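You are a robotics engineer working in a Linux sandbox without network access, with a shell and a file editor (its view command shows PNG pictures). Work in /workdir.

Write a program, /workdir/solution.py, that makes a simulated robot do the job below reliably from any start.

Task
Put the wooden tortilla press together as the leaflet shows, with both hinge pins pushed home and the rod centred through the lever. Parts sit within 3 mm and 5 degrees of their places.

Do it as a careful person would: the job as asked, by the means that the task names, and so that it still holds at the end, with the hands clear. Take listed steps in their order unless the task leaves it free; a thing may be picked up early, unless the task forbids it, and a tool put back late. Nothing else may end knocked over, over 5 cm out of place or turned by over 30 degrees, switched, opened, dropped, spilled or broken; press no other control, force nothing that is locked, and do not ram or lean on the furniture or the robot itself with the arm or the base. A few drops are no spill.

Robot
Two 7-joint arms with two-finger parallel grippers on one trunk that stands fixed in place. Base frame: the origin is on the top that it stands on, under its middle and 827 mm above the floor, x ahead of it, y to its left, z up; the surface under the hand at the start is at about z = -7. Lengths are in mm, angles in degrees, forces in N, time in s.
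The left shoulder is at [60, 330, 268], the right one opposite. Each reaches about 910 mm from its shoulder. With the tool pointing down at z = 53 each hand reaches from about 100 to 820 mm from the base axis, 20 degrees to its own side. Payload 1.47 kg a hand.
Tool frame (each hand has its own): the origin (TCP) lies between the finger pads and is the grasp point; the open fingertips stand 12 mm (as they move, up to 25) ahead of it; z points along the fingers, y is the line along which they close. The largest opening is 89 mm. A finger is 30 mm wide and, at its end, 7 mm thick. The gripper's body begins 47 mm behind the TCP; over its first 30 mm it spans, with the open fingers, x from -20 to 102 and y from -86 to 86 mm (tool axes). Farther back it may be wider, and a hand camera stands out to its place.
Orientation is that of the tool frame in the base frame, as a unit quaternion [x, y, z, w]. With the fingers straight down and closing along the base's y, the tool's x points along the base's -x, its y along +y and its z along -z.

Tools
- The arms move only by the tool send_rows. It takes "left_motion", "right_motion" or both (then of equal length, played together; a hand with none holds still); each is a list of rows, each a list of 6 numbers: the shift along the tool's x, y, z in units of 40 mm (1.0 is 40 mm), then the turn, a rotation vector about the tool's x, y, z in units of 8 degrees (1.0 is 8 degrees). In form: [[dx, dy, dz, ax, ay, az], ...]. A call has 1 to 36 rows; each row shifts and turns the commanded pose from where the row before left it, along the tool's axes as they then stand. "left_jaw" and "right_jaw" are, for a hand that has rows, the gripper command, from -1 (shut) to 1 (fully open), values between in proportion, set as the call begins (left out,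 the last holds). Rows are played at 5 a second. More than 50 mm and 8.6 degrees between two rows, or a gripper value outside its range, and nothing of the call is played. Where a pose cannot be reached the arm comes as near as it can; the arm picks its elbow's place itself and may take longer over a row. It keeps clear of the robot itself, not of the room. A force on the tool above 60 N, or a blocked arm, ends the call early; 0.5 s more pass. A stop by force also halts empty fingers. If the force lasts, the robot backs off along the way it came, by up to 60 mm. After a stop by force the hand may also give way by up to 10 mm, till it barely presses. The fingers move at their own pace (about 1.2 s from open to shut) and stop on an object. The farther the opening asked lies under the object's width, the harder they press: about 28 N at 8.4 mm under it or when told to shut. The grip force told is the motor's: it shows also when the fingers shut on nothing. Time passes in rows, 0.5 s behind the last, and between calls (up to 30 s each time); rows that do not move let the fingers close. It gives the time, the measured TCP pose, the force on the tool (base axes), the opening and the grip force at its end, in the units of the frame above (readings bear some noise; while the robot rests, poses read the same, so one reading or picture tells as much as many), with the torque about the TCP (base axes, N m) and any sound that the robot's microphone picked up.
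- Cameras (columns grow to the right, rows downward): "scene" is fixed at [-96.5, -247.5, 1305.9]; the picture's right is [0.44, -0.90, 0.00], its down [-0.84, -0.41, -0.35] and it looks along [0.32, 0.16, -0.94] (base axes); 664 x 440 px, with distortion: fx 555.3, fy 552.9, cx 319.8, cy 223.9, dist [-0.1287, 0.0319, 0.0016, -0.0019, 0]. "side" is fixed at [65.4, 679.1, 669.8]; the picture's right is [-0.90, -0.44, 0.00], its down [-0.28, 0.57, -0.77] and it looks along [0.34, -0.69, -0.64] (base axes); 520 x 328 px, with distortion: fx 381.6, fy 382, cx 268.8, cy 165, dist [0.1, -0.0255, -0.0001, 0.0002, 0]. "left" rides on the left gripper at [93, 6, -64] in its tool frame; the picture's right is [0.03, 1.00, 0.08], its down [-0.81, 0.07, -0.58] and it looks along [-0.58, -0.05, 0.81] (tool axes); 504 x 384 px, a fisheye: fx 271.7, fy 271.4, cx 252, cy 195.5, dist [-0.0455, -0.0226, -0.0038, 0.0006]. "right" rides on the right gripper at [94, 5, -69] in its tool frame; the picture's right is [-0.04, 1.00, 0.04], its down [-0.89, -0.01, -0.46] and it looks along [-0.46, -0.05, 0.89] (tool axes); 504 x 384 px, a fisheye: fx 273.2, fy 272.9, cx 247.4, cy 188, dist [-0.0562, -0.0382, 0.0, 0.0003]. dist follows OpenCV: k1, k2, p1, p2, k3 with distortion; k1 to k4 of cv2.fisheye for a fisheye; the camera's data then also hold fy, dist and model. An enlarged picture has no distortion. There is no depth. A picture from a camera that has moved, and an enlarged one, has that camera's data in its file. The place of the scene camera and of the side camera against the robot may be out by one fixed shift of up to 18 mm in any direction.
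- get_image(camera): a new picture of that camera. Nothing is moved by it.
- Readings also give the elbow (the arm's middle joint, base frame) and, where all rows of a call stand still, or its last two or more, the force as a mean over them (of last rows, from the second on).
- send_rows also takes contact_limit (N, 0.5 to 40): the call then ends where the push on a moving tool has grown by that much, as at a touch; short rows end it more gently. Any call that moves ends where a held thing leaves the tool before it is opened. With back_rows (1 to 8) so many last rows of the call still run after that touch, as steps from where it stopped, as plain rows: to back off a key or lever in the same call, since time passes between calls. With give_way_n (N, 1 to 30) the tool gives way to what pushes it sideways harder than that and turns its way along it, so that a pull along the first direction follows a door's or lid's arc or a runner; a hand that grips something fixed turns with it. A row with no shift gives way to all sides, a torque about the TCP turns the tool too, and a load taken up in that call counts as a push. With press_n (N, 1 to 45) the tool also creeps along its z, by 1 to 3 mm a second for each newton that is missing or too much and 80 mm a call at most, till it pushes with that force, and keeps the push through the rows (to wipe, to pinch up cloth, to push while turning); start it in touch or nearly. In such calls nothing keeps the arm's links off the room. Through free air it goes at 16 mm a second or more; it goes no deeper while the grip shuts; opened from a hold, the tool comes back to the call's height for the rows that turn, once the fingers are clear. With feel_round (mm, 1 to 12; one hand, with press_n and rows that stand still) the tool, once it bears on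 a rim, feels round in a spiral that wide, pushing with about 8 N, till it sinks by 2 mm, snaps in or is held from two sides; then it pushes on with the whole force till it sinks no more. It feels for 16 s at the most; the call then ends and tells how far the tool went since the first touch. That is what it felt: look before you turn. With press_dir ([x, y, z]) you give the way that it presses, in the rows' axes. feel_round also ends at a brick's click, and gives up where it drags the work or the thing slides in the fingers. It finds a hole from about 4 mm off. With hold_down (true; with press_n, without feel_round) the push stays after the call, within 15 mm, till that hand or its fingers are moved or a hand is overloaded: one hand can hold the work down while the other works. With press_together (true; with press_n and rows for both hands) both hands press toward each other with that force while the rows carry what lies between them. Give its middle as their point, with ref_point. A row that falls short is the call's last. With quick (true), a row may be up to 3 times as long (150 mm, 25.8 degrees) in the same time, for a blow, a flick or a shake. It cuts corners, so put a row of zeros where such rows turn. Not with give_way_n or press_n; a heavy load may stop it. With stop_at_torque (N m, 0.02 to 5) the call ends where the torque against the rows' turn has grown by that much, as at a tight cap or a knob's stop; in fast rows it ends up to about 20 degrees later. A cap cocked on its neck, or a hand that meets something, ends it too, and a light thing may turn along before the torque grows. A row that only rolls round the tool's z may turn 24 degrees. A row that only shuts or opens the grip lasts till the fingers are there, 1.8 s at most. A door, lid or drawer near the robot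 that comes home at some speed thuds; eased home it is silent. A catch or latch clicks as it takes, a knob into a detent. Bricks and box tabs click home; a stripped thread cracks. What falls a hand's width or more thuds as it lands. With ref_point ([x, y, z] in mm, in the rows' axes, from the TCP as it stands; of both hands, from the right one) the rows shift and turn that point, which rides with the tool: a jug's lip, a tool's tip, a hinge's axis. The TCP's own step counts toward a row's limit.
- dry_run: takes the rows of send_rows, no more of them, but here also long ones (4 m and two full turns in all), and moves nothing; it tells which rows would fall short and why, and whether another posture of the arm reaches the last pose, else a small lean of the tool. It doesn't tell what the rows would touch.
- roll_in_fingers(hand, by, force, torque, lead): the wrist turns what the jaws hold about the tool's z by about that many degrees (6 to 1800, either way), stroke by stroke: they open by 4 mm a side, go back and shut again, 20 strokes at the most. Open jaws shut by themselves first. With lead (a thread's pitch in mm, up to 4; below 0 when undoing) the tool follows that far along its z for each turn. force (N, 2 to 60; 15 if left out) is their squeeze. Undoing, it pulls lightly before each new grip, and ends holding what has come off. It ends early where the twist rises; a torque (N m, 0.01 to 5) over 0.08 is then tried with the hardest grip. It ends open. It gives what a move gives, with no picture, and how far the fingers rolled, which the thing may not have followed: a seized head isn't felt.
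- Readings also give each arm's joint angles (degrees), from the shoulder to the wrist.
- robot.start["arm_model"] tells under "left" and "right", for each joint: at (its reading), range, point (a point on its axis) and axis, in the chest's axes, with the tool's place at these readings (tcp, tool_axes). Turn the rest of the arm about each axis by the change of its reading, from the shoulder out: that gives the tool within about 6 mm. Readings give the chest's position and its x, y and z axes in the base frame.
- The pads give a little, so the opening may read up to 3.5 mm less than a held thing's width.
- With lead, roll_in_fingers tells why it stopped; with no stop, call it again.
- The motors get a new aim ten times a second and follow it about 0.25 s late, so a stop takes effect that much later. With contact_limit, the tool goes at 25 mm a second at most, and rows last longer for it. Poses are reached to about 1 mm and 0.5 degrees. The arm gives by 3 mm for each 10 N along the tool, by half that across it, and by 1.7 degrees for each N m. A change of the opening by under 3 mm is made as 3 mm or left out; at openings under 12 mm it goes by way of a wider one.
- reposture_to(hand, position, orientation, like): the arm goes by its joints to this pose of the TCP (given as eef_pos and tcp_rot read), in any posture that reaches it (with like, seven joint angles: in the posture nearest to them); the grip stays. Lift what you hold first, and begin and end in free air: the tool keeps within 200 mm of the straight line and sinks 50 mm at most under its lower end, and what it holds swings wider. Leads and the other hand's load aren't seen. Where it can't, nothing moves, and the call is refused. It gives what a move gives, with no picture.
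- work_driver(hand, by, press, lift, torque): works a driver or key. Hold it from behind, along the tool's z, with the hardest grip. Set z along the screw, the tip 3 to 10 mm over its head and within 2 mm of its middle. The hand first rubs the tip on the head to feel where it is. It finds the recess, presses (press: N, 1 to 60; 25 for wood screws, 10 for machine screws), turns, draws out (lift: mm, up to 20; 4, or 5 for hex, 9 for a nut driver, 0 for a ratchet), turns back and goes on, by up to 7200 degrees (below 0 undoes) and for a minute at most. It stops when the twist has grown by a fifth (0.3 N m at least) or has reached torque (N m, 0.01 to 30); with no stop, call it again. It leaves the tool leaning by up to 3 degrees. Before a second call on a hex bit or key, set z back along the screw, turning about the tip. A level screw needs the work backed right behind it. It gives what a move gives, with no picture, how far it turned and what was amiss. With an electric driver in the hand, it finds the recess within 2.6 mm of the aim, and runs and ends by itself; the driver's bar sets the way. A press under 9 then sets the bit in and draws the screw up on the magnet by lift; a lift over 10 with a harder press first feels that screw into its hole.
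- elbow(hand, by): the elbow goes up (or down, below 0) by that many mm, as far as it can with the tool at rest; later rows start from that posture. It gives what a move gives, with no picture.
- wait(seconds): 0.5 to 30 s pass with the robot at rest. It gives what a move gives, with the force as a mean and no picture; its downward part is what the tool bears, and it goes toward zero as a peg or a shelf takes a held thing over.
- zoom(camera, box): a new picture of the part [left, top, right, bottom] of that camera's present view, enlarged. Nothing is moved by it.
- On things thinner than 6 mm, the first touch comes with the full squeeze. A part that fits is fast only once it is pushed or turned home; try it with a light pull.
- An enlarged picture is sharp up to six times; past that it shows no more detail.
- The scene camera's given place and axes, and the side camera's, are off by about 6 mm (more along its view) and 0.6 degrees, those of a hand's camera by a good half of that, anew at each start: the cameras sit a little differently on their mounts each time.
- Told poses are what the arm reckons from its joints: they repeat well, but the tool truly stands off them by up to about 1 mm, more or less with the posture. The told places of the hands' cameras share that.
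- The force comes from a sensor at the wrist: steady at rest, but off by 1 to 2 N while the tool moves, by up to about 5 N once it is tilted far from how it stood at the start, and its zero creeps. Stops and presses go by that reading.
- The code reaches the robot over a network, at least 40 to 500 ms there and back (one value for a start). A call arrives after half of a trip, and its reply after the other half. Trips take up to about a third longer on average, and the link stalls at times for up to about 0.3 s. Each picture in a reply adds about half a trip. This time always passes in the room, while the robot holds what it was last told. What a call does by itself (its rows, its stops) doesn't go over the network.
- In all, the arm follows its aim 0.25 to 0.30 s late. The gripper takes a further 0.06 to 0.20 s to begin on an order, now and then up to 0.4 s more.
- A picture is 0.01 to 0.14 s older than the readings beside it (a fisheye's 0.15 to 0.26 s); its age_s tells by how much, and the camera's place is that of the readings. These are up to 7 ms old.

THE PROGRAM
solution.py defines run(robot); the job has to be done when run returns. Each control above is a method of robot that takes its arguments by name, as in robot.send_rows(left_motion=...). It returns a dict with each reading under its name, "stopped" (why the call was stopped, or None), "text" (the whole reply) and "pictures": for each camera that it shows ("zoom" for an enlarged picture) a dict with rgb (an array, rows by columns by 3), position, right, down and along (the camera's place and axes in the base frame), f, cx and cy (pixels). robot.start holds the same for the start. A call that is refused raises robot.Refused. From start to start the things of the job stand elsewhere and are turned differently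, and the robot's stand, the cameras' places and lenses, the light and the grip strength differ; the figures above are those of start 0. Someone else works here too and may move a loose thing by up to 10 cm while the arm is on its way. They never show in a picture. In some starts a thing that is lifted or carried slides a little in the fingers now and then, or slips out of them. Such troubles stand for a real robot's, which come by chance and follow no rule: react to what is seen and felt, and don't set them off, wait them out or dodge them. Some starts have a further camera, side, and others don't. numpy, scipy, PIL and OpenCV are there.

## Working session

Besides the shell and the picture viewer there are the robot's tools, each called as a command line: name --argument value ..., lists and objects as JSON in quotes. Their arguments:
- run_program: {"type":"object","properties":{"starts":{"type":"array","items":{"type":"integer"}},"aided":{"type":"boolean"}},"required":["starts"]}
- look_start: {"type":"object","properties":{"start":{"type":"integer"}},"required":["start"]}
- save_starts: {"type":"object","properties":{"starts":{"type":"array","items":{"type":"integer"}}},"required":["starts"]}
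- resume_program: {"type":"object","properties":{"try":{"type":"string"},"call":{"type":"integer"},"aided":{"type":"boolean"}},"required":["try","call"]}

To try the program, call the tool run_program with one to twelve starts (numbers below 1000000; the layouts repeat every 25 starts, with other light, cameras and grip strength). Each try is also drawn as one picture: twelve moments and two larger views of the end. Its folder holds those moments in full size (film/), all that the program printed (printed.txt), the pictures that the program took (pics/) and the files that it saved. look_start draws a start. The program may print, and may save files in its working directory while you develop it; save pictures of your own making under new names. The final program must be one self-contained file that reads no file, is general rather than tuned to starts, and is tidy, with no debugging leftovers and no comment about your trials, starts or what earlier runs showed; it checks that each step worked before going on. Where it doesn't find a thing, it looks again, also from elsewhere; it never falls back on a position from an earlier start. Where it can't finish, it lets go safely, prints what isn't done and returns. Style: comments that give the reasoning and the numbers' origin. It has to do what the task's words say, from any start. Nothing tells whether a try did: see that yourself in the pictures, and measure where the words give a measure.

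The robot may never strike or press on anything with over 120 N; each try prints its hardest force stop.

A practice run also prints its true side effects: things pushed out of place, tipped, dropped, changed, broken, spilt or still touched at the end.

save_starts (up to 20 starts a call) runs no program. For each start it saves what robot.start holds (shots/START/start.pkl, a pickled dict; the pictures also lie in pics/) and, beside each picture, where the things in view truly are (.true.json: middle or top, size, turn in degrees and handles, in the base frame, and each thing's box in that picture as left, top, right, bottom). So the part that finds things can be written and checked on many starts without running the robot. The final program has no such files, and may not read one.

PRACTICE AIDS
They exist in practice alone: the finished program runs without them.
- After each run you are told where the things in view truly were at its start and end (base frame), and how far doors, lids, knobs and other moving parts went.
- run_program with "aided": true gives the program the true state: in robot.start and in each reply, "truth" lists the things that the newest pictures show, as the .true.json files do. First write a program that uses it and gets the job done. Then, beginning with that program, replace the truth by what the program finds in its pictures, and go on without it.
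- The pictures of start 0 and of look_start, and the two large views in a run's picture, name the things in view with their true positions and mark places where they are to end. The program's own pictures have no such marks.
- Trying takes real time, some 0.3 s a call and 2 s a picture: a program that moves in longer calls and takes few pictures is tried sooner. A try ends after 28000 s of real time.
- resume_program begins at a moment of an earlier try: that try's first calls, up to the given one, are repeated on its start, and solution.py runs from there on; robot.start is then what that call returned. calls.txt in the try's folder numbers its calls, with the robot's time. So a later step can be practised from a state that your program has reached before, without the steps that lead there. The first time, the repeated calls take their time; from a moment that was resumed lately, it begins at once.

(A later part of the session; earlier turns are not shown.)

```bash
cd /workdir && sed -n 1,330p src/g_plan.py
```

```text
# ---------------------------------------------------------------------------
# Where parts belong, and how to hold them
# ---------------------------------------------------------------------------

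class Seat:
    """A part's place in the base's frame; it goes in along its own axis `way`, by `depth` mm."""

    def __init__(self, kind, T, way, depth):
        self.kind, self.T, self.way, self.depth = kind, T, way, depth


Grasp = namedtuple("Grasp", "T width cost pinch")  # the tool in the part's frame; what is not pinched is pushed
Goal = namedtuple("Goal", "T run seat")  # where a part is left, and its last stretch in its own frame
Move = namedtuple("Move", "cost hand part grasp opening goal")

STEEPEST = 62  # picking with more of a lean, the cable box would touch the table
HEADROOM = 135  # the finished press stands 114 mm above the table


def leaflet_steps(s):
    """The leaflet's steps 2 to 7 (step 1 is the base, which lies ready)."""
    def pair(kind, x, y, z, way, depth):
        return [Seat(kind, shift(side * x * s, y * s, z * s) @ turn(Z, 90 + 90 * side), way, depth * s)
                for side in (-1, 1)]

    def single(kind, y, z, way, depth):
        return pair(kind, 0, y, z, way, depth)[:1]

    return {"short posts in the wide-set mortises": pair("short post", 68, 110.5, 21, -Z, 18),
            "plate between the short posts": single("plate", 20.1, 38, -Z, 30),
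            "hinge pins pushed home": pair("pin", 64.5, 110.5, 28.3, X, 48),
            "tall posts in the close-set mortises": pair("tall post", 22.75, -112, 43, -Z, 18),
            "lever between the tall posts": single("lever", -1.8, 72, -Z, 28),
            "rod centred through the lever": single("rod", -112, 72.2, X, 79.8)}


def symmetries(kind):
    """Turns of a part that leave it looking the same."""
    flips = (0,) if kind in ("base", "plate", "lever", "pin") else (0, 180)
    rolls = range(-60, 61, 15) if kind in ROUND else (0,)
    return [turn(Z, flip) @ turn(X, roll) for flip in flips for roll in rolls]


def nearest_form(kind, wanted, T):
    """Of the poses that look the same as `wanted`, the one nearest to T."""
    best = max((wanted @ S for S in symmetries(kind)), key=lambda P: np.trace(P[:3, :3].T @ T[:3, :3]))
    return best @ turn(X, offset(best, T)[3]) if kind in ROUND else best


def droop(kind, out):
    """By how many degrees a part hangs down in its bore when it is so far out of its seat. The rod
    tips once its middle is outside the post, which begins at 33 mm, as far as its play allows."""
    return np.clip((abs(out) - 34) / 4, 0, 4) * np.sign(out) * (kind == "rod")


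def reach(shape, way):
    """How far a shape reaches from its origin along one of its own directions."""
    return extent(placed(pose(), shape.boxes), way)[1]


def corners(shape, margin):
    """The corners of a box round a shape."""
    return np.array(list(itertools.product(*zip(shape.boxes.min((0, 1)) - margin, shape.boxes.max((0, 1)) + margin))))


def nearest_rest(part):
    """The resting pose with the same side up as a part has."""
    return max(resting_poses(part.kind, part.shape, every=True), key=lambda T: T[2, :3] @ part.T[2, :3])


def holds(part):
    """Where a part can be pinched: the box between the pads, the spot aimed at, a cost, and
    planes (normal, least distance) that the fingertips must not cross."""
    boxes, up = part.shape.boxes, part.T[2, :3]
    face = boxes[2 * (part.kind == "plate")]
    floor = -reach(part.shape, -up)

    def line(cylinder):
        """A cylinder touches the pads along a line, which has to lie 2.5 mm inside them."""
        return box((cylinder[0, 0] + 3, cylinder[1, 0]), cylinder[1, 1], 2.5)

    if part.kind == "pin":
        # Best with the pads short of the head's inner face: then it goes home in one push.
        neck, (rest,) = face[1, 0], resting_poses("pin", part.shape)
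        ground = rest[2, :3], 1.5 - rest[2, 3]
        return [(line(face), (neck - 12, 0, 3.5), 0, [ground, (-X, 1.5 - neck)]),
                (line(face), (neck - 2, 0, 6), 0.5, [ground]),
                *[(line(boxes[1]), (neck + x, 0, 6), 1, [ground, (X, neck + 3)]) for x in (12, 28)]]
    if part.kind == "rod":
        # Off the middle, so that more of it goes in, yet between its cradles; else it lies flat.
        return [(line(face), (side * x, 0, 4), cost, [(up, floor + lowest)]) for side in (-1, 1)
                for x, cost, lowest in ((4, 0, -6), (7, 0, -6), (5, 2, 1), (22, 7, 1))]
    limits = [(up, floor + 2.5), (Z, face[0, 2] + 3)]
    if part.kind == "plate":
        return [(face, face.mean(0), 0, limits)]
    if part.kind == "lever":
        return [(face, (0, y, 0), abs(y) / 25, limits) for y in range(-76, 77, 19)]
    if up[2] < -0.7:  # a post on its head is laid on one of its sides next
        return [(face, (0, 0, 6), 0, [limits[0]] + [(side, 1 - reach(part.shape, side)) for side in (X, -X, Y, -Y)])]
    top = face[1, 2] - 12
    return [(face, (0, 0, z), (top - z) / 100, limits) for z in np.arange(top, face[0, 2] + 15, -22)]


def grasps(part, step):
    """Ways to pinch a part as it lies, with the tool leaning by multiples of `step` degrees."""
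    yaws = (0, 90, 180, 270) if "post" in part.kind else (90, 270) if part.kind == "lever" else (0, 180)
    pin = part.kind == "pin"  # its push takes nearly all the friction that the pads have
    rolls = [turn(X, by) for by in np.arange(-30, 31, 7.5 if pin else step) if part.kind in ROUND or not by]
    rolls += [turn(Y, 90)] * (part.kind == "lever")
    for (face, spot, cost, limits), yaw, roll, pitch in itertools.product(holds(part), yaws, rolls,
                                                                          np.arange(-180, 180, step)):
        G = roll @ turn(Z, yaw) @ DOWN @ turn(Y, pitch)
        if lean(part.T @ G) > STEEPEST:
            continue
        across = np.abs(G[:3, 1]).argmax()
        width = face[1, across] - face[0, across]
        x, y, z = G[:3, :3].T
        tip = spot + 11 * z - ((spot - face.mean(0)) @ y) * y
        for normal, least in 3 * limits:
            short = least - (tip @ normal - 15.3 * abs(x @ normal) - (width / 2 + 12) * abs(y @ normal))
            way = unit(normal - (normal @ y) * y)
            tip = tip + way * max(short, 0) / max(way @ normal, 0.1)
        G[:3, 3] = tip - fingertip(width) * z
        touching = np.stack(np.meshgrid(*(face[:, i].mean() if i == across else np.linspace(*face[:, i], 40)
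                                          for i in range(3))), -1)
        on_pad = (np.abs((touching - tip) @ x) < 15) & (np.abs((touching - tip) @ z + 19.5) < 19.5)
        share = on_pad.mean() * np.diff(face, axis=0).prod() / width / (70 if part.kind in ROUND else 600)  # mm²
        if share > 0.3:
            # A pin that slides back under its push should slide into the pads, not out at their tips.
            yield Grasp(G, width, cost + (2 + 5 * pin) * max(0, 1 - share) + 4 * pin * max(0, -z[0]), True)


def pushes(part, way):
    """Ways to set the side of the shut fingers, 7 mm above their tips, behind a round part."""
    for yaw, roll, pitch in itertools.product((0, 180), range(-30, 31, 15), range(-30, 31, 15)):
        G = turn(X, roll) @ turn(Z, yaw) @ DOWN @ turn(Y, pitch)
        G[:3, 3] = -way * (reach(part.shape, -way) + 14.8 / np.cos(np.radians(pitch))) - (fingertip(0) - 7) * G[:3, 2]
        yield Grasp(G, 0, (pitch / 25) ** 2, False)


def tips_on(T):
    """The tool pose, turned as T is, at which the shut fingertips rest on T's origin from above."""
    lowest = np.clip(-20 * T[2, :2], -1, 1) * (13, 7)  # the corner that touches
    return T @ shift(*-lowest, -fingertip(0))


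def slides(part):
    """Ways to set the fingertips on a part's top: shut or, better for a round one that rolls away, astride."""
    if part.kind in ROUND:
        head = part.shape.boxes[0]
        width, height = 1.29 * head[1, 1], 0.77 * head[1, 1]  # the pads' edges touch it 40 degrees to either side
        for yaw, roll, pitch in itertools.product((0, 180), range(-20, 21, 4), range(-40, 41, 10)):
            G = pose(at=head.mean(0)) @ turn(X, roll) @ shift(z=height) @ turn(Z, yaw) @ DOWN @ turn(Y, pitch)
            yield Grasp(G @ shift(13 * np.sign(pitch), 0, -fingertip(width)), width, abs(pitch) / 20, False)
    body = part.solids()[:1]
    top = shift(*body[0, 0, :2], extent(body)[1])
    for yaw, tilt in itertools.product(range(0, 360, 45), [pose()] + [turn(axis, 20) for axis in (X, -X, Y, -Y)]):
        yield Grasp(inv(part.T) @ tips_on(top @ tilt @ turn(Z, yaw) @ DOWN), 0, 8 * (part.kind in ROUND), False)


def way_in(goal):
    """A part's poses from the start of its run to where it is left."""
    return [goal.T @ pose(at=-share * goal.run) for share in (1, 0.5, 0)]


# ---------------------------------------------------------------------------
# Free space: postures, routes and viewpoints
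# ---------------------------------------------------------------------------

def between_arms(first, second):
    """What is left between two arms' bulks beyond the robot's own margin of about 20 mm, up to 15 mm."""
    (balls, solids), (other_balls, other_solids) = first, second
    return min((cdist(balls[:, :3], other_balls[:, :3]) - balls[:, 3:] - other_balls[:, 3]).min(),
               from_balls(solids, other_balls) - 4, from_balls(other_solids, balls) - 4,
               clearance(solids, other_solids, 35) - 20)


class Bench:
    """What is known of the table and the things on it, and the room that they leave."""

    def __init__(self, hands):
        self.hands = hands
        self.table, self.scale, self.shapes = -7.0, 1.0, make_shapes(1.0)
        self.fixed, self.press, self.loose = [], [], []  # press: the base, then what is mounted
        self.at_first = [], []  # the views of the first survey, and the things that they showed
        self.detours = Counter()  # the moves, by kind of part, that did not lead to a seat
        self.doubted = []  # parts that a close look did not find, or that lay where no hand gets
        # The robot's own mast, and the round columns of its arms on their mounting plates.
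        self.trunk = placed(pose(), np.array([box(32, 32, (0, 900)), box(62, 62, (0, 40))] + [
            box(x, y, (-30, top)) + (*hand.shoulder[:2], 0) for hand in hands
            for x, y, top in ((72, 42, 330), (42, 72, 330), (81, 66, 1))]))
        self.parked = {self.other(hand): hand.bulk(hand.parked) for hand in hands}

    @property
    def base(self):
        return self.press[0]

    def other(self, hand):
        return self.hands[hand is self.hands[0]]

    def things(self, without=()):
        return [t for t in self.fixed + self.press + self.loose if t not in without]

    def solids(self, without=()):
        table = placed(shift(z=self.table), np.array([box((-100, 1100), 500, (-40, 0))]))
        return np.concatenate([table, self.trunk] + [t.solids() for t in self.things(without)])

    def put_press(self, T):
        change = T @ inv(self.base.T)
        for thing in self.press:
            thing.T = change @ thing.T

    def seats(self):
        return [seat for seats in leaflet_steps(self.scale).values() for seat in seats]

    def from_seat(self, part, seat):
        return offset(nearest_form(part.kind, self.base.T @ seat.T, part.T), part.T)

    def misfit(self, part, seat):
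        """How far a part is from a seat: sideways, in height, and in degrees."""
        step = self.from_seat(part, seat)
        return np.array([np.linalg.norm(step[:2]), abs(step[2]), np.linalg.norm(step[3:])])

    def engaged(self, part, seat):
        """Whether a part is somewhere on its way into a seat."""
        if part.kind != seat.kind:
            return False
        step = self.from_seat(part, seat)
        # A pin that sticks far out tilts its post and hangs down, so it is judged near its tip.
        ahead, aside, tilt = (20, 7, 25) if part.kind == "pin" else (0, 9, 15)
        return abs(step[:3] @ seat.way) < seat.depth - 2 and np.linalg.norm(step[3:]) < tilt \
            and np.linalg.norm(np.cross(carry(nudge(step), ahead * seat.way), seat.way)) < aside

    def seat_of(self, part):
        return next((seat for seat in self.seats() if self.engaged(part, seat)), None)

    def locked(self, part):
        """Whether lifting a part would take others along, as it is in a bore or has something in its own."""
        return any(t.kind in ROUND and self.seat_of(t) and clearance(t.solids(), part.solids()) < -2
                   for t in self.things())

    def lodged(self, kind, T, seat):
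        """The pose in which a part that is at about T would rest in a seat; a round one may stick out."""
        home = nearest_form(kind, self.base.T @ seat.T, upright(kind, T))
        out = offset(home, T)[0] * (kind in ROUND)
        mouth = np.sign(out) * 33 * self.scale
        return home @ shift(mouth) @ turn(Y, droop(kind, out / self.scale)) @ shift(out - mouth)

    def ground(self, points, without):
        """The height of the level top under each of some points: the table, the board, the base or the plate."""
        heights = np.full(len(points), self.table)
        for thing in self.things(without):
            if thing.kind in ("board", "base", "plate"):
                top = thing.shape.boxes[0, 1, 2]
                feet = carry(inv(thing.T), points) * (1, 1, 0) + (0, 0, top - 1)
                over = box_distance(feet, thing.shape.boxes) <= 0
                heights[over] = np.maximum(heights[over], thing.T[2, 3] + top)
        return heights

    def laid_flat(self, part, T):
        """The pose in which a part that is at about T would lie on level ground; T itself where there is none."""
        rest = nearest_rest(part.at(T))
        spin = T @ inv(rest)
        yaw = np.degrees(np.arctan2(spin[1, 0] - spin[0, 1], spin[0, 0] + spin[1, 1]))
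        flat = shift(*T[:2, 3]) @ turn(Z, yaw) @ rest
        heights = self.ground(carry(flat, corners(part.shape, -3)), [part])
        room = clearance(part.at(raised(flat, heights[0] + 2)).solids(), self.solids([part]))
        return raised(flat, heights[0]) if np.ptp(heights) < 1 and room > -1.5 else T

    def aloft(self, hand, T, load=None):
        """The pose straight above T at which the hand and its load pass over everything."""
        return raised(T, self.table + HEADROOM - extent(hand.solids(T, 30, load))[0])

    def inward(self, point):
        """The shortest way from a point to over the board's middle part. The table ends with the board."""
        board, = [t for t in self.fixed if t.kind == "board"]
        along = carry(inv(board.T), point)[0]
        return (np.clip(along, -270, 270) - along) * board.T[:3, 0]

    def postures(self, hand, path, obstacles):
        """The series of postures for a path of tool poses that leave the arm room, each with its cost."""
        if any(max(gap(path[0], T)) < 5 for T in hand.refused):
            return
        for postures, cost in hand.arm.solve(path, hand.q):
            if min(clearance(hand.forearm(q), obstacles) for q in postures) > 3:
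                room = between_arms(hand.bulk(postures), self.parked[hand])
                if room > -10:  # the robot mostly allows that much less than is reckoned here
                    yield postures, cost + (max(0, 4 - room) / 5) ** 2

    def posture(self, hand, path, obstacles):
        return next(self.postures(hand, path, obstacles), (None, np.inf))

    def viewpoints(self, hand, points, radius, liked, eyes, others):
        """Postures, with the tool near the `liked` pose, from which the camera sees most of the points,
        and sees them from another side than the earlier `eyes` did; the best first."""
        target, _ = ball(points)
        heading = np.degrees(np.arctan2(-liked[0, 1], liked[1, 1]))
        stances = [liked] + [turn(Z, heading + yaw) @ DOWN @ tilt for yaw in (0, -45, 45, -90, 90, 180)
                             for tilt in (pose(), turn(Y, 20), turn(X, 20), turn(X, -20))]
        options = [self.aloft(hand, liked)]
        for stance, u, v in itertools.product(stances, (-0.35, 0, 0.35), (-0.45, -0.15, 0.15)):
            T = self.aloft(hand, stance)
            camera = T @ hand.mount
            ray = camera[:3, :3] @ unit(np.array([u, v, 1]))
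            if ray[2] < -0.5:
                distance = max((target[2] - camera[2, 3]) / ray[2], radius / 0.55)
                options.append(pose(at=target - distance * ray - camera[:3, 3]) @ T)

        # A long thing shows its height only to eyes that lie apart across it.
        _, (long, wide, _), (axis, _, _) = np.linalg.svd((points - points.mean(0)) * (1, 1, 0), full_matrices=False)
        across = np.eye(3) - (1 - np.sqrt(wide / long)) * np.outer(axis, axis)

        def merit(T):
            eye = (T @ hand.mount)[:3, 3]
            seen = 1 - hidden(points, eye, [gripper_in_sight(T, Hand.OPEN), *others]).mean()
            seen *= hand.window(T, target, radius)[1]
            apart = min([35] + [angle(across @ (eye - target), across @ (e - target)) for e in eyes]) / 35
            (distance, twist), slant = gap(liked, T), max(0, angle(eye - target, Z) - 30)
            return seen * (1 + 2 * apart) - (slant / 25) ** 2 - distance / 1500 - twist / 250

        obstacles = self.solids()
        for T in sorted(options, key=merit, reverse=True):
            if clearance(hand.solids(T, Hand.OPEN), obstacles, 16) > 15:
                postures, cost = self.posture(hand, [T], obstacles)
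                if cost < 4 and between_arms(hand.bulk(postures, Hand.OPEN), self.parked[hand]) > 5:
                    yield postures[0]
```

```bash
cd /workdir && sed -n 330,661p src/g_plan.py
```

```text
class Route:
    """Finds the postures to pass so that an arm's swing meets nothing."""

    STEPS = np.array([4, 4, 4, 4, 7, 7, 12])  # degrees of each joint that move the hand by about 40 mm
    random = np.random.default_rng(0)

    def __init__(self, bench, hand, end):
        other = bench.other(hand)
        self.bench, self.hand, self.end = bench, hand, end
        self.obstacles, self.other = bench.solids(), other.bulk(other.q, other.width)
        wanted = 15, 12, HEADROOM, -15, 0  # but the way need not be much better than its ends
        self.least = np.min([wanted, self.margins(hand.q), self.margins(end)], 0) - (2, 3, 12, 15, 25)

    def margins(self, q):
        """The room to things and to the other arm, the height, how upright the tool is, and how far in its load."""
        bench, hand, T = self.bench, self.hand, self.hand.arm.tool_at(q)
        solids = hand.solids(T, hand.width, hand.load)
        return (clearance(np.r_[solids, hand.forearm(q)], self.obstacles, 15),
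                between_arms(hand.bulk(q, hand.width), self.other), extent(solids)[0] - bench.table,
                -lean(T), -np.linalg.norm(bench.inward(T[:3, 3])) if hand.load else 0)

    def advance(self, first, last):
        """The posture up to which the way from one to another is free. The robot refuses a
        swing that strays by about 200 mm from the straight line, or sags by 50."""
        path = np.linspace(first, last, int((np.abs(last - first) / self.STEPS).max()) + 2)
        tcp = self.hand.arm.forward(path)[0][:, :3, 3]
        for k in range(1, len(path)):
            strays = np.linalg.norm(tcp[:k + 1] - np.linspace(tcp[0], tcp[k], k + 1), axis=1).max() > 150
            if strays or tcp[:k, 2].min() < tcp[[0, k], 2].min() - 35 or (self.margins(path[k]) < self.least).any():
                return path[k - 1]
        return last

    def somewhere(self, first, last, spread):
        """A free posture at random, about the straight way between two."""
        arm = self.hand.arm
        for _ in range(30):
            q = first + self.random.random() * (last - first) + spread * self.STEPS * self.random.normal(size=7)
            T = arm.tool_at(q)
            T = max(T, raised(self.bench.aloft(self.hand, T, self.hand.load), 25), key=lambda T: T[2, 3])
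            (q,), (reached,) = arm.toward(q[None], T, 8)
            if reached and arm.allows(q) and (self.margins(q) >= self.least).all():
                return q
        return first

    def grown(self):
        """Ways grow from both ends, one toward a random posture near the stretch that is
        blocked and the other after it, till they meet."""
        start, end = self.hand.q, self.end
        blocked = self.advance(start, end), self.advance(end, start)
        onward, backward = trees = [[start]], [[end]]
        for k in range(300):
            aim = self.somewhere(*blocked, min(0.3 + k / 10, 5))
            for tree in trees[::(-1) ** k]:
                way = min(tree, key=lambda way: np.linalg.norm((way[-1] - aim) / self.STEPS))
                aim = self.advance(way[-1], aim)
                tree.append(way + [aim])
            if onward[-1][-1] is backward[-1][-1]:
                if k > 20: note("  route took", k)  # dev
                return onward[-1] + backward[-1][-2::-1]
            blocked = onward[-1][-1], backward[-1][-1]
        raise NoWay("no free way for the arm")

    def postures(self):
        """The way, with all corners cut that can be."""
        if self.advance(self.hand.q, self.end) is self.end:
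            return [self.end]
        way, kept = self.grown(), [0]
        while kept[-1] < len(way) - 1:
            kept.append(next((k for k in range(len(way) - 1, kept[-1] + 1, -1)
                              if self.advance(way[kept[-1]], way[k]) is way[k]), kept[-1] + 1))
        return [way[k] for k in kept[1:]]


# ---------------------------------------------------------------------------
# Choosing the next move
# ---------------------------------------------------------------------------

def walls(obstacles, height):
    """Those of some solids that stand above a height."""
    return obstacles[obstacles[:, 0, 2] + np.abs(obstacles[:, 1:, 2]).sum(1) > height]


def crowds(thing, points):
    """Whether a thing could be in the way of a hand that works at one of some points."""
    return any(box_distance(carry(inv(thing.T), point), thing.shape.boxes) < 110 for point in points)


class Planner:
    """Finds the next move toward some empty seats, for the bench as it now is. Costs add up
    from a weak hold, a leaning tool, little room and strained joints; a plain move costs about 1.
    `whim` scatters them, so that a move that failed is not just repeated."""

    def __init__(self, bench, seats, whim=0.0):
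        self.bench, self.seats, self.whim = bench, seats, whim
        self.random = np.random.default_rng(round(100 * whim))
        self.visits, self.braces = {}, {}
        self.step, self.dearest = 15, 14  # degrees between the leans tried, and the highest cost accepted

    def room(self, hand, path, grasp, obstacles):
        """The cost of the squeeze along a path near things, and how wide the fingers may open."""
        best, width = (np.inf, None), grasp.width
        for spare, cost in ((16, 0), (8, 0.5)) if grasp.pinch else ((0, 0),):
            solids = np.concatenate([hand.solids(T, w) for T in path for w in (width, width + spare)])
            # The top below the fingertips does not count: a grasp keeps off its part's floor anyway.
            if cost < best[0] and (beside := clearance(solids, walls(obstacles, extent(solids)[0] + 1.7), 8)) > 1.2:
                best = min(best, (cost + (8 - beside) ** 2 / 40, width + spare))
        return best

    def visit(self, hand, part, grasp, goal, without):
        """The cost of picking a part up (without a goal) or leaving it at a goal, and the opening to use."""
        bench = self.bench
        path = [T @ grasp.T for T in (way_in(goal) if goal else [part.T])]
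        key = hand, round(grasp.width), *without, (np.round(path, 2) + 0.0).tobytes()
        if key not in self.visits:
            obstacles = bench.solids(without)
            cost, opening = self.room(hand, path, grasp, obstacles)
            if opening is not None:
                above = bench.aloft(hand, path[0], part.at(inv(grasp.T)))
                postures, strain = bench.posture(hand, [above] + path, obstacles)
                cost += strain
                if postures is not None and goal and goal.seat and part.kind == "pin":
                    cost += next(self.brace(hand, goal, postures), [np.inf])[0] / 2
            self.visits[key] = cost, opening
        return self.visits[key]

    def stances(self, hand, side):
        """How a hand's shut fingers can press the work down while a pin is pushed toward the
        base's `side`: on the post of that side, which leaves the plate free to line up."""
        bench = self.bench
        leans = [pose()] + [turn(Z, bearing) @ turn(Y, side * by) @ turn(Z, -bearing)
                            for by in (20, 35) for bearing in (0, -50, 50, -100, 100)]
        obstacles, found = bench.solids(), []
        post_top = bench.base.T @ pose(at=np.array([68 * side, 110.5, 45]) * bench.scale)
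        for tilt, yaw in itertools.product(leans, range(0, 360, 90)):
            T = tips_on(post_top @ tilt @ turn(Z, yaw) @ DOWN)
            if clearance(hand.solids(raised(T, 9), 0), obstacles, 7) > 6:
                ways = bench.postures(hand, [bench.aloft(hand, T), T], obstacles)
                for postures, cost in itertools.islice(ways, 0, 5, 2):
                    found.append((cost + (lean(T) / 25) ** 2, postures[0], T, hand.bulk(postures)))
        return sorted(found, key=lambda stance: stance[0])

    def brace(self, hand, goal, postures):
        """The other hand's stances (cost, posture above, tool pose) that are clear of a pushing hand."""
        side = np.sign(self.bench.base.T[:3, 0] @ goal.T[:3, :3] @ goal.run)
        if (hand, side) not in self.braces:
            self.braces[hand, side] = self.stances(self.bench.other(hand), side)
        pusher = hand.bulk(postures[[0, 1, -1]])
        for cost, q, T, bulk in self.braces[hand, side]:
            if between_arms(bulk, pusher) > 3:
                yield cost, q, T

    def seat_options(self, part, grasp):
        """The ways (grasp, goal) in which a part can go into one of the seats."""
        for seat, S in itertools.product(self.seats, symmetries(part.kind)):
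            way = -seat.way if part.kind == "rod" and carry(grasp.T, (0, 0, 15))[0] > 0 else seat.way
            # Pads that would meet the post, which ends 17 mm above the bore, leave the rest of
            # the way to a push from behind.
            tip = fingertip(grasp.width)
            pads = extent(placed(grasp.T, np.array([box(15.3, 1, (tip - 25, tip))])), way)[1]
            short = max(0, pads + 1.2 + seat.depth - reach(part.shape, way)) if part.kind in ROUND else 0
            short += (1 if part.kind == "rod" else 2) * (short > 0)
            if not short or seat.depth - short > 20:
                cost = grasp.cost + (short > 0) + droop(part.kind, short / self.bench.scale) / 2
                T = self.bench.base.T @ seat.T @ S @ pose(at=-short * way)
                yield grasp._replace(cost=cost), Goal(T, (seat.depth + 8 - short) * way, seat)

    def cheapest(self, part, options, without, bound, holder=None):
        """The cheapest of some (grasp, goal) pairs as a move, or None. `holder` has the part already."""
        bench, best = self.bench, None
        around = [bench.trunk] + [t.solids() for t in bench.things(bench.press + without)
                                  if t.kind != "board" and not bench.seat_of(t)]
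        options = [(grasp.cost + (lean(part.T @ grasp.T) / 40) ** 2 * (not holder) + (lean(goal.T @ grasp.T) / 40) ** 2
                    + self.whim * self.random.random(), grasp, goal)
                   for grasp, goal in options if lean(goal.T @ grasp.T) < 92]
        for (cost, grasp, goal), hand in itertools.product(sorted(options, key=lambda o: o[0]),
                                                           [holder] if holder else bench.hands):
            if cost > bound - 0.7:  # hardly any pair of visits costs less
                break
            opening = 0
            if grasp.pinch and not holder:
                picking, opening = self.visit(hand, part, grasp, None, without)
                cost += picking
                if cost > bound or clearance(hand.solids(part.T @ grasp.T, grasp.width + 8), part.solids(), 1) < 0.3:
                    continue
            cost += self.visit(hand, part, grasp, goal, without)[0]
            passed = way_in(goal)[not grasp.pinch:]  # what is not picked up is at the start already
            if cost < bound and all(clearance(part.at(T).solids(), np.concatenate(around), 2) > 1 for T in passed):
                best, bound = Move(cost, hand, part, grasp, opening, goal), cost
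        return best

    def direct(self, part, without, bound):
        """A part straight into a seat; one that is stuck in it already is pushed the rest of the way."""
        for seat in self.seats:
            if part.kind in ROUND and self.bench.engaged(part, seat):
                T = nearest_form(part.kind, self.bench.base.T @ seat.T, part.T)
                way = X if part.kind == "pin" or offset(T, part.T)[0] < 0 else -X
                tail = -reach(part.shape, -way) * way
                goal = Goal(T, tail - carry(inv(T) @ part.T, tail) + 7 * way, seat)
                return self.cheapest(part, [(grasp, goal) for grasp in pushes(part, way)], without, bound)
        options = [option for grasp in grasps(part, self.step) for option in self.seat_options(part, grasp)]
        return self.cheapest(part, options, without, bound)

    def spots(self, part, supports, avoid=(), tipped=pose()):
        """Poses in which a part can be set down as it lay before, or `tipped` from that: at a few free
        places, from where both hands reach best outward, and away from the points to `avoid`."""
        bench, places, found = self.bench, [], []
        rest = nearest_rest(part.at(part.T @ tipped))
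        grid = sorted(itertools.product(range(220, 521, 20), range(-380, 381, 20)),
                      key=lambda p: np.hypot(p[0] - 400, p[1]))
        obstacles = bench.solids([part])
        outline = corners(part.shape, 8)
        turns = [turn(Z, yaw) @ rest for yaw in range(0, 360, 45)]
        tops = [thing for thing in bench.fixed + bench.press if thing.kind in supports]
        for place, support in itertools.product(np.array(grid), tops):
            if len(places) > 5 or any(np.linalg.norm(place - p[:2]) < 90 for p in [*places, *avoid]):
                continue
            top, here = support.shape.boxes[0, 1, 2], []
            for T in shift(*place, support.T[2, 3] + top) @ np.array(turns):
                feet = carry(inv(support.T) @ T, outline) * (1, 1, 0) + (0, 0, top - 1)
                if box_distance(feet, support.shape.boxes).max() <= 0 and not crowds(part.at(T), avoid) \
                        and clearance(part.at(raised(T, 9)).solids(), obstacles, 8) > 7:
                    here.append(T)
            if len(here) > 3:
                places.append(place)
                found += here
        return found

    def set_down(self, part, T, without, bound):
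        goal = Goal(T, -10 * T[2, :3], None)
        return self.cheapest(part, [(grasp, goal) for grasp in grasps(part, self.step)], without, bound)

    def stages(self, part):
        """Poses at which a part may be left between two moves."""
        supports, up = ("board", "base", "plate"), part.T[2, :3]
        if part.kind == "lever" and abs(up[2]) < 0.7:
            # Only across an end of the plate's batten is there room for a finger under it, to right it.
            plate, = [t for t in self.bench.press if t.kind == "plate"]
            poses = [plate.T @ pose(at=np.array([x, -20.5, 34]) * self.bench.scale) @ turn(Z, yaw) @ turn(Y, roll)
                     for x, yaw, roll in itertools.product((-51, 51), range(0, 360, 30), (0, 180))]
            return [T for T in poses if clearance(part.at(raised(T, 4)).solids(), self.bench.solids([part]), 3) > 2]
        if "post" in part.kind and up[2] < -0.7:  # on its head: each move gives it a quarter turn
            return [T for axis in (X, -X, Y, -Y) for T in self.spots(part, supports, tipped=turn(axis, 90))]
        return self.spots(part, supports)

    def lifting(self, part, without):
        """The least that it costs to pick a part up."""
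        return min([grasp.cost + self.visit(hand, part, grasp, None, without)[0]
                    for grasp in grasps(part, self.step) for hand in self.bench.hands], default=np.inf)

    def staged(self, part, without, bound):
        """The first of two moves: to a spot where the part lies better for the second."""
        best, lifting = None, self.lifting(part, without)
        for tried, T in enumerate(self.stages(part) if lifting < bound - 4 else []):
            second = self.direct(part.at(T), without, bound - 2 - lifting)
            first = second and self.set_down(part, T, without, bound - 2 - second.cost)
            if first:
                best = first._replace(cost=first.cost + second.cost + 2)
                bound = best.cost - 0.5
            if best and best.cost - lifting < 5 + tried / 4:  # the longer the search, the less choosy
                break
        return best

    def slid(self, part, without, bound):
        """A move that slides a part out from where it is hard to pick up, and not toward the table's edge."""
        bench, middle = self.bench, part.T[:3, 3]
        if bound < 12 or bench.seat_of(part):
            return None
        around = walls(bench.solids(without), extent(part.solids())[0] + 4)

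        def room(run):
            return [clearance(part.at(pose(at=k / 3 * run) @ part.T).solids(), around) for k in range(4)]

        def outside(run):
            return max(60, np.linalg.norm(bench.inward(middle + run)))

        along = unit(max(part.T[:3, :2].T * (1, 1, 0), key=np.linalg.norm))
        runs = [carry(turn(Z, bearing), length * along) for bearing in range(0, 360, 30) for length in (35, 70)]
        runs = [run for run in runs if min(room(run)) > min(4, room(run)[0]) - 1 and outside(run) < outside(0) + 10]
        for run in sorted(runs, key=lambda run: outside(run) / 2 - sum(room(run)))[:4]:
            goal = Goal(pose(at=run) @ part.T, run @ part.T[:3, :3], None)
            # It is less sure than a pinch, hence the 10. Where it gains room, a second slide may follow.
            rest = 10 + min(self.lifting(part.at(goal.T), without), 20 if room(run)[3] > room(run)[0] + 3 else np.inf)
            if rest < min(bound, self.lifting(part, without) + 6):
                if move := self.cheapest(part, [(slide, goal) for slide in slides(part)], without, bound - rest):
                    return move._replace(cost=move.cost + rest)
        return None

    def best(self, parts, without=()):
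        """The cheapest move of one of some parts. Each detour made lowers the demands on a direct move."""
        best, good_enough = None, 6 + 2 * self.bench.detours[parts[0].kind]
        for way, part in itertools.product((self.direct, self.staged, self.slid), parts):
            if way == self.direct or (not best or best.cost > good_enough) and not self.bench.locked(part):
                best = way(part, [part, *without], best.cost if best else self.dearest) or best
        return best

    def aside(self, part, avoid):
        spots = [] if self.bench.locked(part) else self.spots(part, ("board",), avoid)
        moves = (self.set_down(part, T, [part], self.dearest) for T in spots)
        return min(itertools.islice(filter(None, moves), 8), key=lambda move: move.cost, default=None)

    def next_move(self):
        bench = self.bench
        parts = [t for t in bench.loose if t.kind == self.seats[0].kind]
        if not parts:
            raise Lost(f"a {self.seats[0].kind} is nowhere to be seen")
        parts = list(filter(bench.seat_of, parts)) or parts
        busy = [t.T[:3, 3] for t in parts] + [carry(bench.base.T @ s.T, -s.depth * s.way) for s in self.seats]
        for self.step, self.dearest in ((15, 14), (7.5, 25)):
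            move = self.best(parts)
            # Otherwise some loose thing near the part or its seat has to be put aside first.
            for thing in bench.loose:
                if not move and crowds(thing, busy) and thing not in parts and self.best(parts, [thing]):
                    move = self.aside(thing, busy)
            if move:
                return move
        for part in parts:  # more may be possible from a free place
            if move := self.aside(part, busy) or self.slid(part, [part], 50):
                return move
        bench.doubted += parts
        for hand in bench.hands:  # with nothing else left, what failed gets another chance
            hand.refused.clear()
        raise Lost(f"no hand can bring a {parts[0].kind} to its place")

    def put_back(self, hand, part):
        """Where to leave a part that is still in the fingers after a setback; best where it lay."""
        grasp = Grasp(inv(hand.load.T), hand.width, 0, True)
        for spots in ([part.T], self.spots(part, ("board",)), self.spots(part, ("base", "plate"))):
            move = self.cheapest(part, [(grasp, Goal(T, -10 * T[2, :3], None)) for T in spots], [part], 25, hand)
            if move:
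                return move
        raise Trouble(f"no place to put the {part.kind} down")
```

```bash
cd /workdir && sed -n 1,215p src/b_shapes.py; sed -n 264,298p src/h_job.py; cat dev/base.py; cat dev/t_re.py
```

```text
# ---------------------------------------------------------------------------
# Shapes
# ---------------------------------------------------------------------------

def box(x, y, z):
    """Low and high corner; each extent is (low, high), or one number for +- that much."""
    return np.array([(-e, e) if np.isscalar(e) else sorted(e) for e in (x, y, z)], float).T


def dots(start, end, spacing=1.2):
    """Points along a line, short of its ends, with the line's direction."""
    start, end = np.array(start, float), np.array(end, float)
    count = max(2, int(np.linalg.norm(end - start) / spacing) - 1)
    points = np.linspace(start, end, count + 2)[1:-1]
    return np.c_[points, np.tile(unit(end - start), (count, 1))]


def dabs(scale, stripes):
    """Rows of point and paint along stripes of (paint, start, end)."""
    return np.array([(*p, paint) for paint, *ends in stripes for p in np.linspace(*ends, 12) * scale]).reshape(-1, 4)


def box_distance(points, boxes):
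    """Signed distance of each point to the nearest of some boxes."""
    out = np.abs(points[..., None, :] - boxes.mean(1)) - (boxes[:, 1] - boxes[:, 0]) / 2
    return (np.linalg.norm(np.maximum(out, 0), axis=-1) + np.minimum(out.max(-1), 0)).min(-1)


def behind(points, eye, boxes):
    """Which points some boxes hide from the eye."""
    way = eye - points
    way = np.where(np.abs(way) < 1e-9, 1e-9, way)
    t = (boxes[None] - points[:, None, None]) / way[:, None, None]
    enter, leave = t.min(2).max(2), t.max(2).min(2)
    return ((enter < leave) & (leave > 0) & (enter < 1)).any(1)


def placed(T, boxes):
    """Boxes at a pose as solids: for each its middle and its three half edges."""
    half = (boxes[:, 1] - boxes[:, 0]) / 2
    return np.concatenate([carry(T, boxes.mean(1))[:, None], half[:, :, None] * T[:3, :3].T], 1)


def extent(solids, way=Z):
    """The least and the most that solids reach along a direction."""
    along = solids @ way
    half = np.abs(along[:, 1:]).sum(1)
    return (along[:, 0] - half).min(), (along[:, 0] + half).max()


def clearance(A, B, enough=30.0):
    """The gap between two sets of solids by the separating-axis test, below 0 in overlap."""
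    apart = np.abs(A[:, None, 0] - B[:, 0]) - np.abs(A[:, None, 1:]).sum(2) - np.abs(B[:, 1:]).sum(1)
    i, j = np.nonzero(apart.max(2) < enough)
    if not len(i):
        return enough
    edges = np.concatenate([A[i, 1:], B[j, 1:]], 1)
    crossed = np.cross(edges[:, :3, None], edges[:, None, 3:]).reshape(-1, 9, 3)
    axes = unit(np.concatenate([edges, crossed], 1) + 1e-6)
    gaps = np.abs(axes @ (A[i, 0] - B[j, 0])[..., None])[..., 0] - np.abs(axes @ edges.transpose(0, 2, 1)).sum(2)
    return min(enough, gaps.max(1).min())


def from_balls(solids, balls):
    """The gap between some solids and some balls (middle and radius)."""
    out = np.abs(unit(solids[:, 1:]) @ (balls[:, :3] - solids[:, :1]).swapaxes(1, 2)) \
        - np.linalg.norm(solids[:, 1:], axis=2, keepdims=True)
    return (np.linalg.norm(np.maximum(out, 0), axis=1) - balls[:, 3]).min()


class Joinery:
    """A shape made of boxes. `bores` run along x: (half length, y, z, radius). `mortises`
    are flat boxes that mark rectangular openings in a top face."""

    ROUNDING = 1.0  # radius of the wood's edges

    def __init__(self, scale, boxes, bores=(), mortises=(), stripes=()):
        self.boxes, self.paint = np.array(boxes) * scale, dabs(scale, stripes)
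        creases = np.vstack([self._creases(b) for b in self.boxes])
        found = [creases[:, :6]]
        for low, high in np.array(mortises).reshape(-1, 2, 3) * scale:
            corners = [low, (high[0], *low[1:]), high, (low[0], *high[1:])]
            found += [dots(corners[i - 1], corners[i], 0.6) for i in range(4)]
        phi = np.radians(np.arange(0, 360, 10))
        for half, y, z, radius in np.array(bores).reshape(-1, 4) * scale:
            for x in (-half, half):
                found.append(np.c_[0 * phi + x, y + radius * np.cos(phi), z + radius * np.sin(phi),
                                   0 * phi, -np.sin(phi), np.cos(phi)])
        self.lines = np.vstack(found)
        self.bulges = np.pad(creases[:, 6:], ((0, len(self.lines) - len(creases)), (0, 0)))
        self.cores = self.boxes + (0.29 * self.ROUNDING + 0.02) * np.array([[1], [-1]])

    def _creases(self, corners):
        """A box's edges, less the stretches where it merges with another: round a real
        crease one or three of the four quadrants are wood. The crown of a rounded edge lies
        0.29 radii inside both faces; the last columns lead from its centre to that crown."""
        found = []
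        for axis, first, second in itertools.product(range(3), (0, 1), (0, 1)):
            u, v = (axis + 1) % 3, (axis + 2) % 3
            ends, outward = corners.copy(), np.zeros(3)
            ends[:, u], ends[:, v] = corners[first, u], corners[second, v]
            outward[[u, v]] = 2 * first - 1, 2 * second - 1
            line = dots(*ends)
            filled = sum(box_distance(line[:, :3] + a * np.eye(3)[u] + b * np.eye(3)[v], self.boxes) < 0
                         for a in (-0.1, 0.1) for b in (-0.1, 0.1))
            outward = np.outer(filled == 1, self.ROUNDING * outward)
            found.append(np.c_[line[:, :3] - 0.29 * outward, line[:, 3:], 0.71 * outward][filled % 2 == 1])
        return np.vstack(found)

    def outline(self, eye):
        """Rows of point and direction for the edges seen from the eye. Against the
        background a rounded edge shows where the sight line grazes it."""
        seen = ~behind(self.lines[:, :3], eye, self.cores)
        lines, bulges = self.lines[seen], self.bulges[seen]
        normals = unit(np.cross(eye - lines[:, :3], lines[:, 3:]))
        out = (normals * bulges).sum(1, keepdims=True)
        lines[:, :3] += (np.abs(out) > 0.6 * self.ROUNDING) * (np.sign(out) * self.ROUNDING * normals - bulges)
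        return lines


class Turned:
    """A shape turned about x, from its profile of (x, radius)."""

    def __init__(self, scale, profile, boxes, stripes):
        self.profile = np.array(profile, float) * scale
        self.boxes, self.paint = np.array(boxes) * scale, dabs(scale, stripes)

    def outline(self, eye):
        """The silhouette: where each cone of the profile turns away from the eye, and the
        arcs of the rims that join those lines."""
        away, bearing = np.hypot(eye[1], eye[2]), np.arctan2(eye[2], eye[1])
        steps = np.diff(self.profile, axis=0)
        x, radius = self.profile[:-1].T
        facing = (radius + steps[:, 1] / np.maximum(steps[:, 0], 1e-6) * (eye[0] - x)) / away
        limb = np.arccos(np.clip(facing, -1, 1))
        found = [np.empty((0, 6))]
        for i, side in itertools.product(range(len(steps)), (-1, 1)):
            phi = bearing + side * limb[i]
            if abs(facing[i]) < 1:
                found.append(dots(*[(a, r * np.cos(phi), r * np.sin(phi))
                                    for a, r in self.profile[i:i + 2]], 0.7))
            if i:
                count = int(abs(limb[i] - limb[i - 1]) * radius[i] / 0.5)
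                arc = bearing + side * np.linspace(limb[i - 1], limb[i], count + 2)[1:-1]
                found.append(np.c_[0 * arc + x[i], radius[i] * np.cos(arc), radius[i] * np.sin(arc),
                                   0 * arc, -np.sin(arc), np.cos(arc)])
        lines = np.vstack(found)
        ray = lines[:, None, :3] + unit(eye - lines[:, :3])[:, None] * np.arange(1, 60, 2.0)[:, None]
        skin = np.interp(ray[..., 0], *self.profile.T, left=0, right=0)
        return lines[(np.hypot(ray[..., 1], ray[..., 2]) > skin - 0.2).all(1)]


class ByItsEnds:
    """A turned shape whose ends count threefold: where distance has to be told from one view, its
    shiny sides mislead."""

    def __init__(self, shape):
        self.shape, self.paint = shape, shape.paint

    def outline(self, eye):
        lines = self.shape.outline(eye)
        return np.repeat(lines, np.where(np.abs(lines[:, 3]) > 0.99, 1, 3), 0)


class Blocks:
    """A shape that is only ever in the way."""

    def __init__(self, boxes):
        self.boxes = np.array(boxes)


class Lines:
    """Edges that are always in sight."""

    paint = dabs(1, ())

    def __init__(self, segments):
        self.lines = np.vstack([dots(a, b, 0.5) for a, b in segments])

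    def outline(self, eye):
        return self.lines


class Thing:
    """A shape at a pose."""

    def __init__(self, kind, shape, T):
        self.kind, self.shape, self.T = kind, shape, T

    def at(self, T):
        return Thing(self.kind, self.shape, T)

    def solids(self):
        return placed(self.T, self.shape.boxes)

    def hides(self, points, eye):
        back = inv(self.T)
        return behind(carry(back, points), carry(back, eye), self.shape.boxes + [[0.3], [-0.3]])


class Group:
    """Several things as one shape, in the frame of the first."""

    paint = dabs(1, ())

    def __init__(self, things):
        self.things = [t.at(inv(things[0].T) @ t.T) for t in things]

    def outline(self, eye):
        found = []
        for thing in self.things:
            lines = thing.shape.outline(carry(inv(thing.T), eye))
            lines = np.c_[carry(thing.T, lines[:, :3]), lines[:, 3:] @ thing.T[:3, :3].T]
        return steady

    def check(self, part):
        """See where a part has come to lie, and against the base if it was put into a seat."""
        bench, seat = self.bench, self.bench.seat_of(part)
        self.use(self.hand)
        points, radius = landmarks([part])
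        views = self.look(points, max(radius, 80), self.hand.aim, [part])
        guesses = []
        if seat:
            self.refit_press(views, part.T[:3, 3])
            T = bench.lodged(part.kind, part.T, seat)
            guesses = [lengthwise(part.shape, T, views, bench.things([part])) if part.kind in ROUND else T]
        self.refit(part, views, guesses=guesses, seat=seat)
        self.unseen = None
        note("SEEN", part.kind, seat and bench.misfit(part, seat))  # dev

    # -- handling -----------------------------------------------------------

    def confirm(self, move):
        """Views from near by which bear out that a part lies as its move was planned."""
        part, planned = move.part, move.part.T
        views = self.look(*landmarks([part]), part.T @ move.grasp.T, [part])
        twins = [turn(X, 180)] * ("post" in part.kind) + [turn(Y, 90), turn(Y, -90)] * (part.kind == "lever")
        self.refit(part, views, guesses=[part.T @ twin for twin in twins])  # from far off they look alike
        if max(gap(nearest_form(part.kind, planned, part.T), part.T)) > 4:
            raise Trouble(f"the {part.kind} lies otherwise than thought")
        return views

    def take(self, move):
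        bench, hand, part, grasp = self.bench, move.hand, move.part, move.grasp
        views = self.confirm(move)
        pick = part.T @ grasp.T
        hand.jaws(move.opening)
        self.go_above([pick], part.at(inv(grasp.T)))
import pickle,sys,json,glob,time,os
os.environ['OMP_NUM_THREADS']='1';os.environ['OPENBLAS_NUM_THREADS']='1'
sys.path.insert(0,'/workdir');from mont import mont
for f in sorted(glob.glob('/workdir/src/[a-y]_*.py')): exec(compile(open(f).read(),f,'exec'))
np.set_printoptions(suppress=True,linewidth=170,precision=2)
I4=np.eye(4)
def readT(r,h): return pose(Rotation.from_quat(r[h+'_tcp_rot']).as_matrix(),r[h+'_eef_pos'])
KIND={'press base':'base','short hinge post':'short post','tall lever post':'tall post','hinge pin':'pin','pressing plate':'plate','press lever':'lever','lever rod':'rod','tortilla press board':'board','tortilla press leaflet':'leaflet'}
def load(st,verbose=False):
    D=pickle.load(open(f'/workdir/runs/010_start{st}/data.pkl','rb'));d=D['data'];out=[]
    for h in HANDS:
        E=[e for e in d if e['h']==h]
        Ms=[inv(readT(e['read'],h))@camera_pose(e['pic']) for e in E]
        M0=Ms[0]@nudge(np.mean([offset(Ms[0],M) for M in Ms],0))
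        F=[View(e['pic'],M0) for e in E if e['tag']=='finger']
        T,sc,*_=fit(open_finger_outline(88.7),I4,F,freedom(I4,M0,[2.5,2.5,5],[.3,.3,.3]),tolerance=.25)
        T,sc,*_=fit(open_finger_outline(88.7),T,F,freedom(I4,M0,[.5,.5,1],[1,1,1]),tolerance=.2,search=False)
        M=inv(T)@M0
        if verbose: print(st,h,offset(M0,M),round(sc,2))
        P=carry(T,list(itertools.product((-8,0,8),(-44.3,44.3),(-15,-5,5))));cast=np.median(np.vstack([v.sample(v.pixels(P))[v.shows(P)] for v in F]),0)*(0,1,1)
        for e in E:
            tool=camera_pose(e['pic'])@inv(M0);v=View(e['pic'],tool@M,[gripper_in_sight(tool,88.7)],cast);v.tag=e['tag'];v.h=h;out.append(v)
    truth=json.load(open(f'/workdir/shots/{st}/pics/000_scene.true.json'))['things']
    return out,truth
def overlay(v,things,others=(),k=1):
    im=cv2.resize((255*(v.rgb/255.)**0.75).astype('u1'),None,fx=k,fy=k,interpolation=cv2.INTER_CUBIC)
    for t in things:
        L=carry(t.T,t.shape.outline(carry(inv(t.T),v.T[:3,3]))[:,:3]);L=L[v.shows(L,[o for o in others if o is not t])]
        for u in np.round((v.pixels(L)+.5)*k-.5).astype(int): im[u[1],u[0]]=(0,255,0)
    return im
def loadf(run,n):
    D=pickle.load(open(f'/workdir/runs/{run}/f{n:03d}.pkl','rb'));SH=make_shapes(D['scale']);V=[]
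    for v in D['views']:
        V.append(View(dict(rgb=cv2.imdecode(v['rgb'],1),f=v['f'],cx=v['c'][0]+.5,cy=v['c'][1]+.5),v['T'],[Thing(k,Blocks(b),T) for k,b,T in v['near']],v.get('cast',0.)))
    mk=lambda L:[Thing(k,SH.get(k,SH["leaflet's stand" if k=='stand' else 'base']),T) for k,T in L]
    return V,mk(D['things']),mk(D['others']),D['scale']
exec(open('/workdir/dev/base.py').read())
L=[];note=lambda *a:L.append(a)
class R: pass
def redo(run,n):
    D=pickle.load(open(f'/workdir/runs/{run}/f{n:03d}.pkl','rb'));V,Th,O,s=loadf(run,n)
    r=R();r.start=pickle.load(open(f'/workdir/runs/{run}/start.pkl','rb'));j=Job(r);b=j.bench
    b.scale,b.shapes,b.table,b.press=s,make_shapes(s),D['table'],Th
    if n>1 and os.environ.get('FIRST'):
        j1,S1,_,_=redo(run,1);b.at_first=j1.bench.at_first
    ov=[];i=0
    for k in D['sizes']: ov.append(V[i:i+k]);i+=k
    L.clear();S=Stocktaking(b,ov);miss=S.run()
    return j,S,miss,D.get('truth')
if __name__=='__main__':
  for a in sys.argv[1:]:
    run,n=a.split(':');t=time.time();j,S,miss,tr=redo(run,int(n));print(a,'missing',miss,round(time.time()-t),'s')
    for l in L:
        if 'cand' in l[0] and l[1] in KIT:
            e=min([np.linalg.norm(l[-2]-x['centre']) for x in tr or [] if KIND.get(x['name'])==l[1]],default=-1)
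            if os.environ.get('ALL') or l[2]>0 and not 0<=e<4.5 or l[2]<=0 and 0<=e<4.5 or l[7] and l[2]>0: print(*l[1:],'err',round(e,1))
    pickle.dump((j.bench.scale,j.bench.table,[(t.kind,t.T) for t in j.bench.things() if t.kind!='stand']),open(f'/workdir/v/stock_{run}_{n}.pkl','wb'))
```

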